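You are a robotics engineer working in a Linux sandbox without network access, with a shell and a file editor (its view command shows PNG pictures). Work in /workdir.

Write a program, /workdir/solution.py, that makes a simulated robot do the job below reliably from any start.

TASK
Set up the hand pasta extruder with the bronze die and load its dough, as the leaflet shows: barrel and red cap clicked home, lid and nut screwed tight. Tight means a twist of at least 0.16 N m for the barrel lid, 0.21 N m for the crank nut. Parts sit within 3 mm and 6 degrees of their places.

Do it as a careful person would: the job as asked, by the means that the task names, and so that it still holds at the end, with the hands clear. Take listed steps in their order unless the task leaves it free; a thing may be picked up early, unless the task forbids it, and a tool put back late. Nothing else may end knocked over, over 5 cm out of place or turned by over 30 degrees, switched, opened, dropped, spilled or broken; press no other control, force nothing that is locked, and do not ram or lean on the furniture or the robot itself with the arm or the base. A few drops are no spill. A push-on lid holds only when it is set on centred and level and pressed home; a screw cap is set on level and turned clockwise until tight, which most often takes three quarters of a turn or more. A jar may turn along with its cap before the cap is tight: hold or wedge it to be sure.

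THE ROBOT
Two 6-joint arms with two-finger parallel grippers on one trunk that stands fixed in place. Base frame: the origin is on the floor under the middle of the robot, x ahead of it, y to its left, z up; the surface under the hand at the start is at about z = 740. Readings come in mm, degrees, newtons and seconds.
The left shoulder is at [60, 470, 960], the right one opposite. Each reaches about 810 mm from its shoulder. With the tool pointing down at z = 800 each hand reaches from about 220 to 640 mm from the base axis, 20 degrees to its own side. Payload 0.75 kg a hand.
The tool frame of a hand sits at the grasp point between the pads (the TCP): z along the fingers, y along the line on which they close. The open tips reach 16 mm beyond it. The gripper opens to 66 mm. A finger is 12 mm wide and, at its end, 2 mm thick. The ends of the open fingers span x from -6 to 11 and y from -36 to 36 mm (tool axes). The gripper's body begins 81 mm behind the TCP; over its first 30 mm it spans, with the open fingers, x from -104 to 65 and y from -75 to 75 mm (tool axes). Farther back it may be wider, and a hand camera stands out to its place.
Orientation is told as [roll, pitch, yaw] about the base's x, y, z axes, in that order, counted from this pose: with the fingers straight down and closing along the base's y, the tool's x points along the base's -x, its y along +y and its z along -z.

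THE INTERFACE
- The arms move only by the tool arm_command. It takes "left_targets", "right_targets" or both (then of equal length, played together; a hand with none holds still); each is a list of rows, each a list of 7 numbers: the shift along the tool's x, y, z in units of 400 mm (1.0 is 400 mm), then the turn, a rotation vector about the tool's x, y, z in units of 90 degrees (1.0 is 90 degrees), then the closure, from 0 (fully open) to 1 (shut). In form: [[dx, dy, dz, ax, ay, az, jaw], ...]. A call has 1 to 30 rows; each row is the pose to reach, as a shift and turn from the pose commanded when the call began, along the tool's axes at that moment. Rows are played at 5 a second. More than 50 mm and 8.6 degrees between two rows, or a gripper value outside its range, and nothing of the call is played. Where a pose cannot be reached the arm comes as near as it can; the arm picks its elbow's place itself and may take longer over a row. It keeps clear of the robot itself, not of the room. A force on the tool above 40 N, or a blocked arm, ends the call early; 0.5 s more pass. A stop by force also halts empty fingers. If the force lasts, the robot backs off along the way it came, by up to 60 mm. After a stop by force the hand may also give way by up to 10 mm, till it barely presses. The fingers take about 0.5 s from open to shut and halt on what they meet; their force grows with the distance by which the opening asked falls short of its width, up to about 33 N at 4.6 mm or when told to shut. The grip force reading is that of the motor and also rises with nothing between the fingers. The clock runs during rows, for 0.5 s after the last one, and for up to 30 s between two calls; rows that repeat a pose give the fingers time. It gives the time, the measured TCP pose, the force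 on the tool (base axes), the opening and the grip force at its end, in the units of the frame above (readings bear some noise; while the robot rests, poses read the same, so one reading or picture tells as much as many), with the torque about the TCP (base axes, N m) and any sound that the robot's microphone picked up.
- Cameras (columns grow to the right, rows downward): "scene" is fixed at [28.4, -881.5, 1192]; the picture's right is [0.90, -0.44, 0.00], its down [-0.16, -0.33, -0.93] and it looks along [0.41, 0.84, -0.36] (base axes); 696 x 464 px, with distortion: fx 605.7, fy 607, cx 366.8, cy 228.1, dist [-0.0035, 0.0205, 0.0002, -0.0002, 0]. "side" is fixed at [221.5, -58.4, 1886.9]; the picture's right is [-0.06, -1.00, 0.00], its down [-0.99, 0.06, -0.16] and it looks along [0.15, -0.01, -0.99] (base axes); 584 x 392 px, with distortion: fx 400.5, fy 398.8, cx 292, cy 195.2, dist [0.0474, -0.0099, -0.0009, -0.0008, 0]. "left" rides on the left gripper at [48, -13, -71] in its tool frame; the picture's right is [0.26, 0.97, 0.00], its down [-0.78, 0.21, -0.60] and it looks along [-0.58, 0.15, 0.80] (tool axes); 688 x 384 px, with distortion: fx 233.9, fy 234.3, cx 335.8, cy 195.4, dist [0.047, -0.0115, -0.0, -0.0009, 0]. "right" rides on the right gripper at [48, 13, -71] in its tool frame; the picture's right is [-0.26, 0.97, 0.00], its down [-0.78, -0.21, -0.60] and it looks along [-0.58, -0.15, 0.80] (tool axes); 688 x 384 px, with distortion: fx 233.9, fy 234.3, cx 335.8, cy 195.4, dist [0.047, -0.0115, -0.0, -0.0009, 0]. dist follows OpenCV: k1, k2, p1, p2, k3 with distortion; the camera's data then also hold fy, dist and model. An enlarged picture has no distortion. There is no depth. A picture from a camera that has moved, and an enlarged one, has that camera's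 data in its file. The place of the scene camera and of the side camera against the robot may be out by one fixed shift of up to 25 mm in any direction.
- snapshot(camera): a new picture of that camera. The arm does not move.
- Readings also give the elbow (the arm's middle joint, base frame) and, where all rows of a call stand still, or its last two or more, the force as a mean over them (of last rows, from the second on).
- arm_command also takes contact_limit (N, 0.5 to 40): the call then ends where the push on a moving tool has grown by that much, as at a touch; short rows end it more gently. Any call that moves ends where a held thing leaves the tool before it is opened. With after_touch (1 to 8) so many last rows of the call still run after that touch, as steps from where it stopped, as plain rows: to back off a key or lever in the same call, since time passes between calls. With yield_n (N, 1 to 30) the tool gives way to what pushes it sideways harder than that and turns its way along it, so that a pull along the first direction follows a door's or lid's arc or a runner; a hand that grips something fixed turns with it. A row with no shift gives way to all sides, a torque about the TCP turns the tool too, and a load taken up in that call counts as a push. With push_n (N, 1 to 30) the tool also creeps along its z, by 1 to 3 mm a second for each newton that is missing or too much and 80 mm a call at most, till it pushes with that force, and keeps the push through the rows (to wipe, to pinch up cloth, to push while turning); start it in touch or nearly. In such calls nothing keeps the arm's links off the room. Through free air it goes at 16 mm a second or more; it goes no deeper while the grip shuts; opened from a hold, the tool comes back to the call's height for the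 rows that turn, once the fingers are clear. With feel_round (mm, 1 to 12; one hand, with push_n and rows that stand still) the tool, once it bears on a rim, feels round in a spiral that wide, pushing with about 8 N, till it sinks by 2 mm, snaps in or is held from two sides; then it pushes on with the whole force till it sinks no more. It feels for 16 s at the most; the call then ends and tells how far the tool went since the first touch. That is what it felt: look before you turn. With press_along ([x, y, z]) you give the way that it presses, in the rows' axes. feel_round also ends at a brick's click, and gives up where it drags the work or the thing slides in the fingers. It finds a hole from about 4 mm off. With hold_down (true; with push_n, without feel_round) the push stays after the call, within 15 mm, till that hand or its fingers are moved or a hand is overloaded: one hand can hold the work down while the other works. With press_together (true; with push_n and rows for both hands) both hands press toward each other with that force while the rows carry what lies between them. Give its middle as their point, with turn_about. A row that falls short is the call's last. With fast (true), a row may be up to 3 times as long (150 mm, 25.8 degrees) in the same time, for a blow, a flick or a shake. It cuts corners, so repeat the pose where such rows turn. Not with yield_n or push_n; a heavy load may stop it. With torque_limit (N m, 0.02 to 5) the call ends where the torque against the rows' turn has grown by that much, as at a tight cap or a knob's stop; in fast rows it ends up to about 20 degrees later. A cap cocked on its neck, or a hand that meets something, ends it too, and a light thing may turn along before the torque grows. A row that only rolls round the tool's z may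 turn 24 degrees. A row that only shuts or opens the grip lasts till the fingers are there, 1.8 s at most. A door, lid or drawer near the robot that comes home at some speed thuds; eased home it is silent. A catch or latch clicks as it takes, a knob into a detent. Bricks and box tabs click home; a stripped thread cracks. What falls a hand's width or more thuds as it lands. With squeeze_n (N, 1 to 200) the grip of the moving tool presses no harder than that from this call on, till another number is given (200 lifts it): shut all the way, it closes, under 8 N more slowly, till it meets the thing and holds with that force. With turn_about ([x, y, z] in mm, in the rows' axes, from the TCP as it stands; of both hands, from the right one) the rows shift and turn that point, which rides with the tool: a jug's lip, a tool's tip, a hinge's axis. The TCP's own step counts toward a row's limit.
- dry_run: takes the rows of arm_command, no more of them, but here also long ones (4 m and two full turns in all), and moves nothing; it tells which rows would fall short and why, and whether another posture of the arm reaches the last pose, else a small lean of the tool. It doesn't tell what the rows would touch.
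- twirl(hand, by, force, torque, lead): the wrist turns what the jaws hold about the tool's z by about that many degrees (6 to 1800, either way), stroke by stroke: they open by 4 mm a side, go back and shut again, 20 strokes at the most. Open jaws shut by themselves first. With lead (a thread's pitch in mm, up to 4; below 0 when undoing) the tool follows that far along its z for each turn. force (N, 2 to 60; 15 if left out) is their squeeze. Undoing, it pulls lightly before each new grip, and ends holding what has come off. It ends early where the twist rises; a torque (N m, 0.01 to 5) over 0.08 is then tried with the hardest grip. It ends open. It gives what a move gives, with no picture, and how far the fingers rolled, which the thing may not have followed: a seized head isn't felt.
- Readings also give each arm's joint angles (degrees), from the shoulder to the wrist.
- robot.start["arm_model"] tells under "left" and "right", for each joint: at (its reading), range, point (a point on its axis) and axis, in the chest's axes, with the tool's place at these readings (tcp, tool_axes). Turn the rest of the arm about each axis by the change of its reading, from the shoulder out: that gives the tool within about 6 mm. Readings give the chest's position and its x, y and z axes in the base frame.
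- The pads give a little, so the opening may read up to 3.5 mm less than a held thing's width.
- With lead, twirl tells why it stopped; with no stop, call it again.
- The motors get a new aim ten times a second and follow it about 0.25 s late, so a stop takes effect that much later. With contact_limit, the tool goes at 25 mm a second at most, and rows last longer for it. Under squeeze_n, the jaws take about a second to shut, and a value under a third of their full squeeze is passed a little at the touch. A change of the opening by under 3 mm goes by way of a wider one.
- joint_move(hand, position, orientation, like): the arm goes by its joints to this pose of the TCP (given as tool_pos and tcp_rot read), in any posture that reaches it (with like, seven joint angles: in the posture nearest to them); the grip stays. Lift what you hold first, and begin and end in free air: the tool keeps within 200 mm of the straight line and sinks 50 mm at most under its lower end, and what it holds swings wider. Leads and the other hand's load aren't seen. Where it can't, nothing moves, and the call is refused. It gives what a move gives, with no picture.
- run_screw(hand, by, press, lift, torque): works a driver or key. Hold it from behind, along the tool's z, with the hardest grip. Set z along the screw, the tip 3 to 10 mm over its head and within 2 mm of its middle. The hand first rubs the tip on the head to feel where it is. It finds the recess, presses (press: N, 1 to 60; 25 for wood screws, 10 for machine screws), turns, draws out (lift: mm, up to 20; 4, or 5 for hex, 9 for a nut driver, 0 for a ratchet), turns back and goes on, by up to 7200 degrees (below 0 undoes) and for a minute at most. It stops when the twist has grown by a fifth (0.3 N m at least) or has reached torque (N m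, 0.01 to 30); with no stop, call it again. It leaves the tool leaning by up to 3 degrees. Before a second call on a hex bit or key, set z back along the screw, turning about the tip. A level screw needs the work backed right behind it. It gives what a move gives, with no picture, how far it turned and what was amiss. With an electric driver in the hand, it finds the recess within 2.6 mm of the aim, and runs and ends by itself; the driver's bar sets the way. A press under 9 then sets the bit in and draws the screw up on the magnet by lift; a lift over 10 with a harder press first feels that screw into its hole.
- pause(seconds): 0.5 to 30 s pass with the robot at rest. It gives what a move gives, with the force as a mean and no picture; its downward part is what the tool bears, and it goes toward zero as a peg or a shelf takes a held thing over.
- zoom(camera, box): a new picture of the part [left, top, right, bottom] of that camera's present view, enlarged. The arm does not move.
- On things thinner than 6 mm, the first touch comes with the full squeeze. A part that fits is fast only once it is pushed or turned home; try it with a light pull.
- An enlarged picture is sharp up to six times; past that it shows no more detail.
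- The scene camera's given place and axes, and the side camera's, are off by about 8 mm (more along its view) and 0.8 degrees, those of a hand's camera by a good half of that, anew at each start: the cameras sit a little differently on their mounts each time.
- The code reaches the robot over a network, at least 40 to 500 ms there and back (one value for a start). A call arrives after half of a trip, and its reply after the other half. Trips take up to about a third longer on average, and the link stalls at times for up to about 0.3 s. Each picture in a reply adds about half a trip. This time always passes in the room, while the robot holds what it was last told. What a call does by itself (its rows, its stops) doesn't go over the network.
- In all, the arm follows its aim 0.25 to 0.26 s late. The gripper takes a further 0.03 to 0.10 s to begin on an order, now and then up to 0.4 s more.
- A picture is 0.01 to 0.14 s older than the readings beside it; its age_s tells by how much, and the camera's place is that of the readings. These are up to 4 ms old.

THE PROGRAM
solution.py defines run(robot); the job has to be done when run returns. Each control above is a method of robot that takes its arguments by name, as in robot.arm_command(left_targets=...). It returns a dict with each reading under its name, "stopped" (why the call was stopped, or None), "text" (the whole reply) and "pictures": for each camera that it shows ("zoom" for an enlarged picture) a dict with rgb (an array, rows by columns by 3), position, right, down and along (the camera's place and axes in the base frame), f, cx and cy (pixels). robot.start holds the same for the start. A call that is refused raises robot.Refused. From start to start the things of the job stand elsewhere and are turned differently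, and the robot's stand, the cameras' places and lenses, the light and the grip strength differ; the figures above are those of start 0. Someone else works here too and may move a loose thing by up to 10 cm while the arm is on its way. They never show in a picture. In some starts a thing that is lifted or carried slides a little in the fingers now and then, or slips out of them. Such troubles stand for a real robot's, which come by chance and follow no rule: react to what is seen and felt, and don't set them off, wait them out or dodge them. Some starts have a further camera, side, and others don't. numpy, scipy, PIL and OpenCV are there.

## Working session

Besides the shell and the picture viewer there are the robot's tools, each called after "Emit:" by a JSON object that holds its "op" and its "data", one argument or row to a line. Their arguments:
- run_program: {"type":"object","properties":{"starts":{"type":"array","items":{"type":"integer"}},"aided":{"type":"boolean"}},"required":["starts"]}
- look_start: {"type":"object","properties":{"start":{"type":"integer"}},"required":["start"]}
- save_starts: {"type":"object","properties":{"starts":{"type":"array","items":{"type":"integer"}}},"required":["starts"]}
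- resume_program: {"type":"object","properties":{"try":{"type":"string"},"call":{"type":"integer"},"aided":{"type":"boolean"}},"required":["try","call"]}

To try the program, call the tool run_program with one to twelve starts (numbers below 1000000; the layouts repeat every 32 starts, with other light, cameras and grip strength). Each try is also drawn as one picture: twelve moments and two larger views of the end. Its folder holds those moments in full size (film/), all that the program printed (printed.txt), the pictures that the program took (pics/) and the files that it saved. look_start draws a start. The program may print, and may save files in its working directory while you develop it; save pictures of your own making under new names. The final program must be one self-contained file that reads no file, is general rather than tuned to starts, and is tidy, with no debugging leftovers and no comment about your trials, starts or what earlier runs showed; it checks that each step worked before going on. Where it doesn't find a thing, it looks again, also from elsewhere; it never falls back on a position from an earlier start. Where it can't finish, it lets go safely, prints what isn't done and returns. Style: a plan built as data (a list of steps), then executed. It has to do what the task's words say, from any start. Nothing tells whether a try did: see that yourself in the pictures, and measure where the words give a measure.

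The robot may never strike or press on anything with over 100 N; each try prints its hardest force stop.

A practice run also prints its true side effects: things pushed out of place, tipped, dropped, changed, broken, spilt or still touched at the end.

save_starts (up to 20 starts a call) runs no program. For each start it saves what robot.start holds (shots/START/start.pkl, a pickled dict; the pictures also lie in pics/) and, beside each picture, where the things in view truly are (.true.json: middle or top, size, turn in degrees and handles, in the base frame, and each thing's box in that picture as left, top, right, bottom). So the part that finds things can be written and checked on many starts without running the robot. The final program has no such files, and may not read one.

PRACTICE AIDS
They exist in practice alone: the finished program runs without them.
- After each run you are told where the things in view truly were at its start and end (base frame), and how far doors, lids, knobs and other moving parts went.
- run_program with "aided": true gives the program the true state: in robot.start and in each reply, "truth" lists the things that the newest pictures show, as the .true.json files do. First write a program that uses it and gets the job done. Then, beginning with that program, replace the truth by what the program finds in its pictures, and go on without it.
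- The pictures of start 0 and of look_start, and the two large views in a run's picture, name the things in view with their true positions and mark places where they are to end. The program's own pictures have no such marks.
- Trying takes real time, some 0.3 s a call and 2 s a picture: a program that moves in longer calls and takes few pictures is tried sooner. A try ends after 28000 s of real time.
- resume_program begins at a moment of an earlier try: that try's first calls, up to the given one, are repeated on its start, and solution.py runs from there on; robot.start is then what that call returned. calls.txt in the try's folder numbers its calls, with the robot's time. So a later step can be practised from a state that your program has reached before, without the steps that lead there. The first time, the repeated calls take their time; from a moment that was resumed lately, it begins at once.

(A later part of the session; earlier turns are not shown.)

```bash
cd /workdir && cat src/60_hand.py src/70_finding.py
```

```text
# ---------------------------------------------------------------- a hand

def finger_section(z):
    """The x and y ranges of the finger that lies on the +y side of shut jaws."""
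    t = (16 - z) / 56
    return (-4 - 16 * t, 8 + 16 * t), (0.3 + 2.2 * t, 2.2 + 19.8 * t)


FINGERS = [Shape(Hull([(x, side * y, z) for z in (16, -70) for x, y in itertools.product(*finger_section(z))], 3))
           for side in (1, -1)]
FINGER_SPHERES = np.array([(x, np.mean(ys), z, 0.55 * np.ptp(ys))
                           for z in (15, 12, 8, 3, -3, -10, -19, -30, -44, -62) for xs, ys in [finger_section(z)]
                           for x in np.linspace(xs[0] + 0.45 * np.ptp(ys), xs[1] - 0.45 * np.ptp(ys), 3)])
PALM = Spheres([(x, y, -98, 24) for x in (-9, 9) for y in (-58, -29, 0, 29, 58)],
               [(x, y, -85, 15) for x in (34, 54) for y in (-13, 13)],
               [(x, 0, z, 32) for x in (-45, -80) for z in (-116, -135)],
               [(0, 0, z, 46) for z in (-135, -165, -200)])
FOREARM = Spheres([(0, 0, z, 48) for z in range(0, 300, 40)])
UPPER_ARM = Spheres([(0, 0, z, 70) for z in (150, 220, 290)])
TRUNK = [Body(Shape(Hull(list(itertools.product((0, 162), (-580, 580), (785, 835))), 200)), np.eye(4)),
         *[Body(Spheres([(60, y, z, 78) for z in (880, 920, 960)]), np.eye(4)) for y in (-470, 470)]]
SELF_BERTH = 22.0    # the robot halts a move that comes nearer to its own body
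DOWN = np.array([0, 0, -1.0, 0, 0, 0])


def paced(count):
    """Fractions of a way that take about so many rows, with a soft start and end."""
    rows = np.arange(int(count) + 3) + 1.0
    speeds = np.minimum(np.minimum(rows, rows[::-1]), 3)
    return np.cumsum(speeds) / speeds.sum()


def route(ends, stops, clear, scale):
    """A way between two ends in few clear legs, or None. A tree of ways grows from each end until they meet."""
    trees = [[[end]] for end in ends]
    for stop in stops:
        for tree in trees:
            nearest = sorted(tree, key=lambda way: norm((way[-1] - stop) * scale))[:2]
            tree += itertools.islice((way + [stop] for way in nearest if clear(way[-1], stop)), 1)
        if all(tree[-1][-1] is stop for tree in trees):
            way, rest = [ends[0]], trees[0][-1][1:] + trees[1][-1][-2::-1]
            while rest:
                k = next(k for k in reversed(range(len(rest))) if k == 0 or clear(way[-1], rest[k]))
                way, rest = way + [rest[k]], rest[k + 1:]
            return way
    return None


class Hand:
    """One arm with its gripper and camera. Paths are arrays of joint readings; poses are true ones."""

    GIVE = np.array([1.33, 0.216, 0.252, 0.735, 1.55, 5.5])    # degrees for each N m
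    SWEEP = np.array([1, 1, 0.7, 0.35, 0.35, 0.2])            # how much room a turn of each joint takes

    def __init__(self, cell, side):
        self.cell, self.side = cell, side
        self.linkage = Linkage(cell.robot.start, side)
        self.lens = cell.robot.start["pictures"][side]
        self.frame = np.array(self.lens["rgb"].shape[1::-1], float)
        self.tool = Body(PALM, np.eye(4), name=side + " hand")
        self.limbs = [Body(shape, np.eye(4), name=side + " arm") for shape in (UPPER_ARM, FOREARM)]
        self.fingers = [Body(shape, np.eye(4), self.tool, side + " finger") for shape in FINGERS]
        self.camera = Body(None, np.eye(4), self.tool)
        self.bodies = [self.tool, *self.limbs, *self.fingers]
        self.held, self.grip, self.aim, self.jaw, self.tried = None, None, None, 0.0, []
        self.trim, self.trim_doubt = np.zeros((6, 3)), np.zeros((6, 3, 3)) + np.diag([0.02, 0.003, 0.05])
        self.read(cell.robot.start)

    @property
    def other(self):
        return next(hand for hand in self.cell.hands if hand is not self)

    def read(self, reply):
        self.reply = {key[len(self.side) + 1:]: value for key, value in reply.items() if key.startswith(self.side)}
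        self.joints = self.linkage.solve(inv(self.linkage.shoulder) @ read_pose(reply, self.side))
        self.width = self.reply["gripper_width"]
        self.update()

    def ghost(self, pose):
        """The bodies that the arm would fill with its tool at another pose."""
        links = self.linkage.links(np.nan_to_num(self.linkage.joints(pose)))
        return [Body(FOREARM, links[2]), Body(PALM, pose), *[Body(f.shape, pose @ f.local) for f in self.fingers]]

    def update(self):
        links = self.linkage.links(self.joints)
        self.limbs[0].pose, self.limbs[1].pose, self.tool.pose = links[1], links[2], links[5]
        self.camera.local = self.linkage.mount()
        self.fingers[0].local, self.fingers[1].local = shift(y=self.width / 2), shift(y=-self.width / 2)

    # ---- moving

    def sync(self):
        """Gives the arm a known aim at which it rests where it is; rows count from that aim."""
        self.aim = self.joints - self.linkage.sag(self.joints)[0] - self.trim[:, 0]
        pose = self.linkage.shoulder @ self.linkage.frames(self.aim)[-1]
        angles = Rotation.from_matrix(pose[:3, :3] @ DOWNWARD).as_euler("xyz", degrees=True)
        self.cell.call("joint_move", hand=self.side, position=pose[:3, 3].tolist(), orientation=angles.tolist(),
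                       like=self.reply["joint angles"])

    def send(self, aims, **options):
        if self.aim is None:
            self.sync()
        for k in range(0, len(aims), 30):
            steps = inv(self.linkage.frames(self.aim)[-1]) @ self.linkage.frames(aims[k:k + 30])[-1]
            spins = Rotation.from_matrix(steps[:, :3, :3]).as_rotvec(degrees=True)
            rows = np.c_[steps[:, :3, 3] / 400, spins / 90, np.full(len(steps), self.jaw)]
            reply = self.cell.call("arm_command", **{self.side + "_targets": rows.tolist()}, **options)
            if reply["stopped"]:
                self.sync()
                raise Stopped(reply["stopped"])
            self.aim = aims[k:k + 30][-1]

    def follow(self, path, wrench=None, **options):
        """Follows a path, leading each joint by its friction. A wrench (N, N m) is exerted on the way."""
        path = np.array(path)
        ways, last = [np.zeros(6)], self.joints
        for row in path:
            moves = np.abs(row - last) > 0.02
            ways.append(np.where(moves, np.sign(row - last), ways[-1]))
            last = np.where(moves, row, last)
        hang, stick = np.linspace(self.linkage.sag(path[0]), self.linkage.sag(path[-1]), len(path)).transpose(1, 0, 2)
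        rests = path - hang * (1 + self.trim[:, 2]) - self.trim[:, 0]
        aims = rests + ways[1:] * (stick + self.trim[:, 1])
        aims = np.vstack([aims, aims[-1], aims[-1]])
        if wrench is not None:
            levers = self.linkage.jacobian(path[-1], carry(self.linkage.tool(path[-1]), self.tip))
            ramp = middles(norm(wrench), 4.0)
            shares = np.r_[ramp, np.ones(len(aims)), ramp[::-2]]
            aims = np.pad(aims, ((len(ramp), len(ramp[::2])), (0, 0)), "edge")
            aims += np.outer(shares, (wrench * np.repeat([np.degrees(0.001), 1], 3)) @ levers * self.GIVE)
        q0 = self.joints  #dev
        self.send(np.vstack([aims, rests[-1]]), **options)
        record('moves', (self.side, q0, path[-6:], len(path), ways[-1], aims[-1], rests[-1], self.joints, self.held and self.held.name, wrench, self.trim.copy(), sys._getframe(2).f_code.co_name, sys._getframe(3).f_code.co_name))  #dev
        return ways[-1]

    def learn(self, misses, ways):
        """Corrects each joint's rest, friction and sag by where a free move ended."""
        effects = np.c_[np.ones(6), -ways, self.linkage.sag(self.joints)[0]]
        for miss, effect, trim, doubt in zip(misses, effects, self.trim, self.trim_doubt):
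            if effect[1]:
                gain = doubt @ effect / (effect @ doubt @ effect + 0.04)
                trim += gain * np.clip(miss, -0.5, 0.5)
                doubt -= np.outer(gain, effect @ doubt)

    @property
    def tip(self):
        """The point that has to be exact, in the tool's frame: a held part's foot, or the fingertips."""
        return self.held.local[:3, 3] if self.held else np.array([0, 0, 9.0])

    @property
    def softness(self):
        """The matrix that tells by how many mm the fingertips yield to a force in N."""
        levers = self.linkage.jacobian(self.joints, carry(self.tool.pose, self.tip))[:3]
        return levers * self.GIVE @ levers.T * np.degrees(0.001)

    def trace(self, poses, rows, wrench=None, **options):
        """Moves the tool through closely spaced poses in so many rows, but slower where a joint has to hurry."""
        path = self.linkage.joints(poses)
        steps = np.abs(np.diff(path, axis=0)).max(1)
        if self.linkage.slack(path)[1:].min() < min(-3, self.linkage.slack(path[0]) - 1) or not steps.max() < 30:
            raise Trouble(f"the {self.side} arm does not reach")
        times = np.r_[0, np.cumsum(np.maximum(steps / 9, (rows + 0.01) / len(steps)))]
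        when = times[-1] * paced(times[-1])
        self.follow(np.array([np.interp(when, times, joint) for joint in path.T]).T, wrench, **options)

    def glide(self, goal, pace=12.0, wrench=None, via=()):
        """Goes straight to a pose, or by way of others, by `pace` mm a row."""
        poses, rows = [self.tool.pose], 0
        for end in (*via, goal):
            step = gap(poses[-1], end)
            length = max(norm(step[:3]) / pace, norm(step[3:]) / 5)
            poses += [nudged(poses[-1], step * share) for share in np.linspace(0, 1, int(5 * length) + 4)[1:]]
            rows += length
        self.trace(np.array(poses), rows, wrench)

    def travel(self, goal):
        """Goes to a posture by a way that is clear."""
        path = []
        for start, end in itertools.pairwise(self.way_to(goal)):
            poses = self.linkage.tool(np.linspace(start, end, 9))
            steps = np.array([gap(a, b) for a, b in itertools.pairwise(poses)])
            rows = 8 * max(norm(steps[:, :3], axis=1).max() / 36, norm(steps[:, 3:], axis=1).max() / 7)
            path += list(start + np.outer(paced(max(rows, np.abs(end - start).max() / 9)), end - start))
        ways = self.follow(path)
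        if not self.held:
            self.learn(self.joints - goal, ways)
        if np.abs(self.joints - goal).max() > 2.5:
            self.sync()
            raise Trouble(f"the {self.side} arm fell short")

    def rise(self):
        """Lifts a hand that is near the table."""
        lift = min(TABLE + 200 - self.tool.pose[2, 3], 160) / 8
        posture = self.joints + np.array([0, -1, 0.1, 0, 0.6, 0]) * lift
        if lift > 3 and self.room([posture])[0] > 15:
            self.travel(posture)

    def open(self, width=66.0):
        if self.jaw != 1 - width / 66:
            self.jaw = 1 - width / 66
            self.wait(3)

    def engage(self, grip):
        """Readies the fingers for a grip."""
        self.grip = grip
        self.open(grip.opening)

    def shut(self, squeeze):
        self.jaw = 1.0
        self.wait(5, squeeze_n=squeeze)

    def wait(self, rows, **options):
        if self.aim is None:
            self.sync()
        self.send(np.tile(self.aim, (rows, 1)), **options)

    # ---- keeping clear

    def room(self, path, things=None, width=None, floor=None):
        """For each posture, how near the arm and its load come to the things (30 mm at most).

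        With a width, the hand is taken to be empty and that far open.
        """
        links = self.linkage.links(np.nan_to_num(path))
        finger = FINGER_SPHERES + [0, (width or self.width) / 2, 0, 0]
        tool = [PALM.rows, finger, finger * [1, -1, 1, 1]]
        if self.held and not width:
            tool.append(np.pad(carry(self.held.local, self.held.kind.probes), ((0, 0), (0, 1))))
        if things is None:
            things, floor = self.cell.but(self.held) + self.other.bodies, self.cell.floor
        places, sizes = np.array([thing.middle for thing in things]), np.array([t.shape.radius for t in things])
        berths = [0 if isinstance(thing, Part) else SELF_BERTH for thing in things]
        room = np.full(len(path), 30.0)
        for link, rows in [(links[2], FOREARM.rows)] + [(links[5], rows) for rows in tool]:
            group = Spheres(rows)
            centres = carry(link, group.centres)
            room = np.minimum(room, (centres[..., 2] - group.radii).min(1) - (floor or 0))
            near = cdist(carry(link, [group.middle])[:, 0], places) < sizes + berths + group.radius + 30
            for thing, berth, which in zip(things, berths, near.T):
                if which.any():
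                    away = thing.shape.distance(carry(inv(thing.pose), centres[which].reshape(-1, 3))) - berth
                    room[which] = np.minimum(room[which], (away.reshape(which.sum(), -1) - group.radii).min(1))
        return np.where(self.linkage.slack(path) < -3, -99, room)

    def way_to(self, goal, margin=15.0):
        """Postures from here to the goal between which the arm keeps clear."""
        if self.linkage.slack(goal) < -3:
            raise Trouble(f"the {self.side} arm does not reach")
        random, ends = self.cell.random, np.array([self.joints, goal])
        tight = np.minimum(self.room(ends), margin) - 1

        def clear(a, b):
            path = np.linspace(a, b, int(norm((b - a) * self.SWEEP) / 1.2) + 3)
            need = np.minimum((tight + 0.7 * cdist(path * self.SWEEP, ends * self.SWEEP)).min(1), margin)
            return all((self.room(path[k::4]) >= need[k::4]).all() for k in (2, 0, 1, 3) if k < len(path))

        if clear(*ends):
            return ends
        for count, spread in ((100, 1.3), (600, 2.0)):
            detours = random.uniform([-20, -35, -25, -15, -20, -20], [20, 3, 35, 15, 12, 20], (count, 6))
            detours[:, 4] -= detours[:, 1] + detours[:, 2]
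            shares = np.clip(random.uniform(-0.2, 1.2, (count, 1)), 0, 1)
            detours = ends[0] + shares * (goal - ends[0]) + detours * random.uniform(0.1, spread, (count, 1))
            stops = detours[(self.room(detours) > margin) & (self.linkage.slack(detours) > 0)]
            way = route(ends, stops[cdist(stops * self.SWEEP, ends * self.SWEEP).sum(1).argsort()], clear, self.SWEEP)
            if way:
                return way
        raise Trouble(f"no clear way for the {self.side} arm")

    def strain(self, path, margin=12):
        """How awkward postures are, counted from a margin of slack on; infinite where out of reach."""
        slack = self.linkage.slack(path)
        cost = (np.maximum(margin - slack, 0) / 8) ** 2 + (path[..., 3] / 130) ** 2 + (path[..., 5] / 200) ** 2
        return np.where(slack > 0, cost, np.inf)

    # ---- looking

    def pixels(self, points):
        """Where points of the camera's frame lie in its own, distorted picture."""
        flat = np.clip(points[:, :2] / np.maximum(points[:, 2:], 10), -1.6, 1.6)
        spread = (flat ** 2).sum(1, keepdims=True)
        flat = flat * (1 + self.lens["dist"][0] * spread + self.lens["dist"][1] * spread ** 2)
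        return [self.lens["cx"], self.lens["cy"]] + self.lens["f"] * flat

    def zoom(self, points=None, border=6.0):
        """A view that just takes in the points with a border in mm; without points, all that the camera sees."""
        low, high = np.zeros(2), self.frame
        if points is not None:
            local, border = carry(inv(self.camera.pose), points), np.array([border, border, 0])
            low, high = np.clip([self.pixels(local - border).min(0), self.pixels(local + border).max(0)], low, high)
            half = np.maximum(high - low, self.frame / 6) / 2
            middle = np.clip((low + high) / 2, half, self.frame - half)
            low, high = middle - half, middle + half
        frame = np.clip([low, high], 0, self.frame).round(1).ravel().tolist()
        picture = self.cell.robot.zoom(camera=self.side, box=frame)["pictures"]["zoom"]
        robot = [Body(body.shape, body.pose) for body in self.fingers + self.other.bodies]
        return View(picture, Body(None, self.camera.pose), robot + self.cell.things)

    def unseen(self, points, tool, ignore):
        """The share of the points that the camera would not see with the tool at a given pose."""
        points, camera = points[::len(points) // 60 + 1], tool @ self.camera.local
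        screens = [thing for thing in self.cell.things + self.other.bodies if thing not in ignore]
        screens += [Body(finger.shape, tool @ finger.local) for finger in self.fingers]
        pixels = self.pixels(carry(inv(camera), points))
        return (((pixels < 12) | (pixels > self.frame - 12)).any(1) | screened(points, camera[:3, 3], screens)).mean()

    def vantage(self, points, distance, slope, across=None, unlike=(), ignore=(), avoid=()):
        """A clear posture from which the camera sees the points, at about this distance and downward slope.

        A view at right angles to the direction `across` is preferred, and a posture `unlike` the given ones.
        """
        heading, tilt, roll, ahead, aside, scale = self.cell.random.uniform(
            [-180, -45, -1, 10, -10, 0.85], [180, 80, 1, 38, 10, 2.2], (8000, 6)).T
        poses = pointing((0, 0, 0), heading, tilt, roll * (45 if slope < 65 else 170))
        sights = (poses @ turn("y", -ahead) @ turn("x", aside))[:, :3, 2]
        eyes = (points.min(0) + points.max(0)) / 2 - sights * distance * scale[:, None]
        poses[:, :3, 3] = eyes - (poses @ self.camera.local)[:, :3, 3]
        postures = self.linkage.joints(poses)
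        costs = self.strain(postures) + ((np.degrees(np.arcsin(-sights[:, 2])) - slope) / 15) ** 2 + 2 * scale
        costs[np.minimum(poses[:, 2, 3], eyes[:, 2]) < self.cell.floor + 40] = np.inf
        postures = np.nan_to_num(postures)
        costs += np.abs(postures - self.joints).max(1) / 90
        if across is not None:
            costs += 4 * (sights @ unit(across)) ** 2
        if len(unlike):
            costs += 200 / (cdist(postures, unlike).min(1) + 10)
        best = np.argsort(costs)[:min(300, np.isfinite(costs).sum())]
        things = self.cell.but() + self.other.bodies + list(avoid)
        best = best[self.room(postures[best], things, floor=self.cell.floor) > 15][:60] if len(best) else best
        if not len(best):
            raise Trouble(f"no place to look from for the {self.side} hand")
        choice, least = None, np.inf
        for k in best:
            if costs[k] < least:
                cost = costs[k] + 12 * self.unseen(points, poses[k], ignore)
                choice, least = (k, cost) if cost < least else (choice, least)
        return postures[choice]


class Cell:
    """The robot and all that is known about the things in front of it."""

    def __init__(self, robot):
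        self.robot, self.things, self.missing, self.views, self.heard = robot, [], [], [], ""
        self.floor = TABLE + 210    # the hands stay above the tallest part until all parts are found
        self.random = np.random.default_rng(0)
        self.hands = [Hand(self, "left"), Hand(self, "right")]

    def __getitem__(self, name):
        return next((thing for thing in self.things + self.missing if thing.name == name), None)

    def note(self, part, found=True):
        """Lists a part as one whose place is known, or as missing."""
        self.things[:] = [thing for thing in self.things if thing is not part] + [part] * found
        self.missing[:] = [thing for thing in self.missing if thing is not part] + [part] * (not found)

    @property
    def built(self):
        """The stand and all that has been fitted to it."""
        return [thing for thing in self.things if self["stand"] in thing.chain()]

    def loose_parts(self, near):
        """The other parts of the extruder that still lie about, the nearest to a part first."""
        parts = [thing for thing in self.things if thing.kind.grips and not thing.rides and thing.name != near.name]
        return sorted(parts, key=lambda part: norm(part.middle - near.middle) - part.shape.radius)

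    def but(self, *left_out):
        """All that is in the way, apart from the arms and the given things."""
        return [thing for thing in self.things if thing not in left_out] + TRUNK

    def call(self, name, **arguments):
        try:
            reply = getattr(self.robot, name)(**arguments)
        except self.robot.Refused as refusal:
            raise Trouble(f"the robot refused a move ({refusal})") from None
        for hand in self.hands:
            hand.read(reply)
        self.heard += "".join(line for line in reply["text"].splitlines() if line.startswith("heard"))
        return reply
# ---------------------------------------------------------------- finding things

OVERLOOKS = [((330, 430, 1070), (-20, 0, 22)), ((500, 310, 1060), (24, 4, -14)), ((300, 140, 1080), (-18, 4, 26))]
PARKING = (290, 500, 1090)
TIP = [*itertools.product((-2.1, 7.8), (33.3, 35.3), [17.3]), *itertools.product((-9.5, 14.9), (34.5, 45.2), [-12.7])]
OPEN_TIPS = [Body(Shape(Hull(np.multiply(TIP, [1, side, 1]), 1)), np.eye(4)) for side in (1, -1)]


def own_side(hand, place):
    return np.multiply(place, [1, 1 if hand.side == "left" else -1, 1])


def park(hand):
    posture = hand.linkage.joints(pointing(own_side(hand, PARKING), 0, 10))
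    if np.abs(posture - hand.joints).max() > 5:
        hand.travel(posture)


def go(hand, pose):
    """Takes the tool to a pose by a clear way; the other arm makes room if it has to."""
    posture = hand.linkage.joints(pose)
    if hand.room([posture], hand.other.bodies)[0] < 30 or norm(pose[:3, 3] - hand.other.tool.middle) < 270:
        park(hand.other)
    try:
        hand.travel(posture)
    except Stopped:
        raise
    except Trouble:
        park(hand.other)
        hand.travel(posture)


def overlook(hand):
    """Wide views of the table from above, each with the posture in which it was taken."""
    park(hand.other)
    hand.open()
    shots = []
    for place, tilts in OVERLOOKS:
        postures = hand.linkage.joints(pointing(own_side(hand, place), 0, tilts))
        for posture in postures[hand.room(postures) > 20]:
            hand.travel(posture)
            shots.append((hand.joints, hand.zoom()))
    return shots


def sight_stand(hand, guess):
    """The stand's pose as this hand sees it, the camera's pose against it, and the covariance of that."""
    stand, known = Part("stand", guess), len(hand.linkage.sightings)
    view = hand.zoom(stand.points, 20 if known > 2 else 50)
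    view.screens = [screen for screen in view.screens if screen.name != "stand"]
    spot = places(stand.kind, np.eye(4), [Palette(view)], stand.middle, 70, 1)[0][1] @ shift(*stand.shape.middle)
    yaws = [bearing(guess[:, 0])] if known else sorted(wrap(bearing(spot[:, 0]) + np.arange(0, 360, 90)), key=abs)
    believed = view.camera.pose
    for dx, dy, yaw in itertools.product((0, -18, 18), (0, -18, 18), yaws):
        stand.pose = shift(dx, dy) @ shift(*spot[:3, 3]) @ turn("z", yaw) @ shift(*-stand.shape.middle)
        view.camera.pose = believed
        fit([(view, stand)], {stand: loose(15, 8, 2, 8)}, (16, 10, 6))
        level = shift(*stand.pose[:2, 3], TABLE) @ turn("z", bearing(stand.pose[:, 0]))
        stand.pose, view.camera.pose = level, level @ inv(stand.pose) @ believed
        spread = fit([(view, stand)], {view.camera: loose(30, 30, 5, 5)}, (5, 3, 1.5, 0.8), 600)[view.camera]
        if Outline(view, stand, 600).support() > 0.62:
            return stand.pose, view.camera.pose, 4 * spread
    raise Trouble("the stand is not made out")


def sight_fingers(hand, views):
    """The camera's place on the hand, told by the open fingertips in the mean of some wide views."""
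    view, fits = views[0], []
    picture = dict(rgb=np.mean([view.rgb for view in views], 0), f=view.f, cx=view.centre[0], cy=view.centre[1])
    for offset in (-4, 0, 4):
        view = View(picture, Body(None, shift(-offset / 2, 0, offset) @ hand.linkage.mount()))
        fit([(view, tip) for tip in OPEN_TIPS], {view.camera: loose(5)}, (3, 2, 1, 0.6, 0.4))
        fits.append((sum(Outline(view, tip).support(0.2) for tip in OPEN_TIPS), *view.eye))
    return max(fits)[1:]


def calibrate(hand, shots):
    """Finds the stand and looks at it from several postures to learn the arm's errors."""
    cell, linkage = hand.cell, hand.linkage
    guesses = [pose for _, pose in places(KINDS["stand"], np.eye(4), [Palette(view) for _, view in shots], count=3)]
    for attempt in range(18):
        if len(linkage.sightings) == 8:
            return linkage.remount(sight_fingers(hand, [view for _, view in shots]))
        stand = cell["stand"] if linkage.sightings else Part("stand", guesses[attempt // 2 % 3])
        visited = [joints for joints, _, _ in linkage.sightings]
        hand.travel(hand.vantage(stand.points, 360 - 12 * len(visited), 55, ignore=cell.things, unlike=visited))
        try:
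            seen, camera, spread = sight_stand(hand, stand.pose)
        except Trouble:
            continue
        if not cell["stand"]:
            cell.things.append(Part("stand", seen))
        linkage.calibrate(hand.joints, cell["stand"].pose @ inv(seen) @ camera, spread)
        hand.update()
    raise Trouble("the stand is not found")


def get_bearings(cell):
    """Takes wide views of the table and calibrates both arms."""
    shots = {}
    for hand in cell.hands:
        shots[hand] = overlook(hand)
        calibrate(hand, shots[hand])
    left, right = (hand.linkage.base()[:2, 3] for hand in cell.hands)
    drawn = np.mean([hand.linkage.shoulder[:2, 3] for hand in cell.hands], 0)
    correction = shift(*drawn) @ turn("z", 90 - bearing(left - right)) @ shift(*-(left + right) / 2)
    cell["stand"].pose = correction @ cell["stand"].pose
    for hand in cell.hands:
        hand.linkage.recentre(correction)
        hand.update()
        for joints, view in shots[hand]:
            tool = hand.linkage.tool(joints)
            view.camera.pose = tool @ hand.camera.local
            view.screens[:2] = [Body(finger.shape, tool @ finger.local) for finger in hand.fingers]
    cell.views = [view for hand in cell.hands for _, view in shots[hand]]
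    cell.things.append(Part("wall", cell["stand"].pose @ shift(0, 690)))
    cell.missing = [Part(name, cell["stand"].pose) for name in LOOSE]
    log('calibrated', cell['stand'].pose[:2, 3], *[x for h in cell.hands for x in (h.camera.local[:3, 3], h.linkage.errors[12:])])  #dev
```

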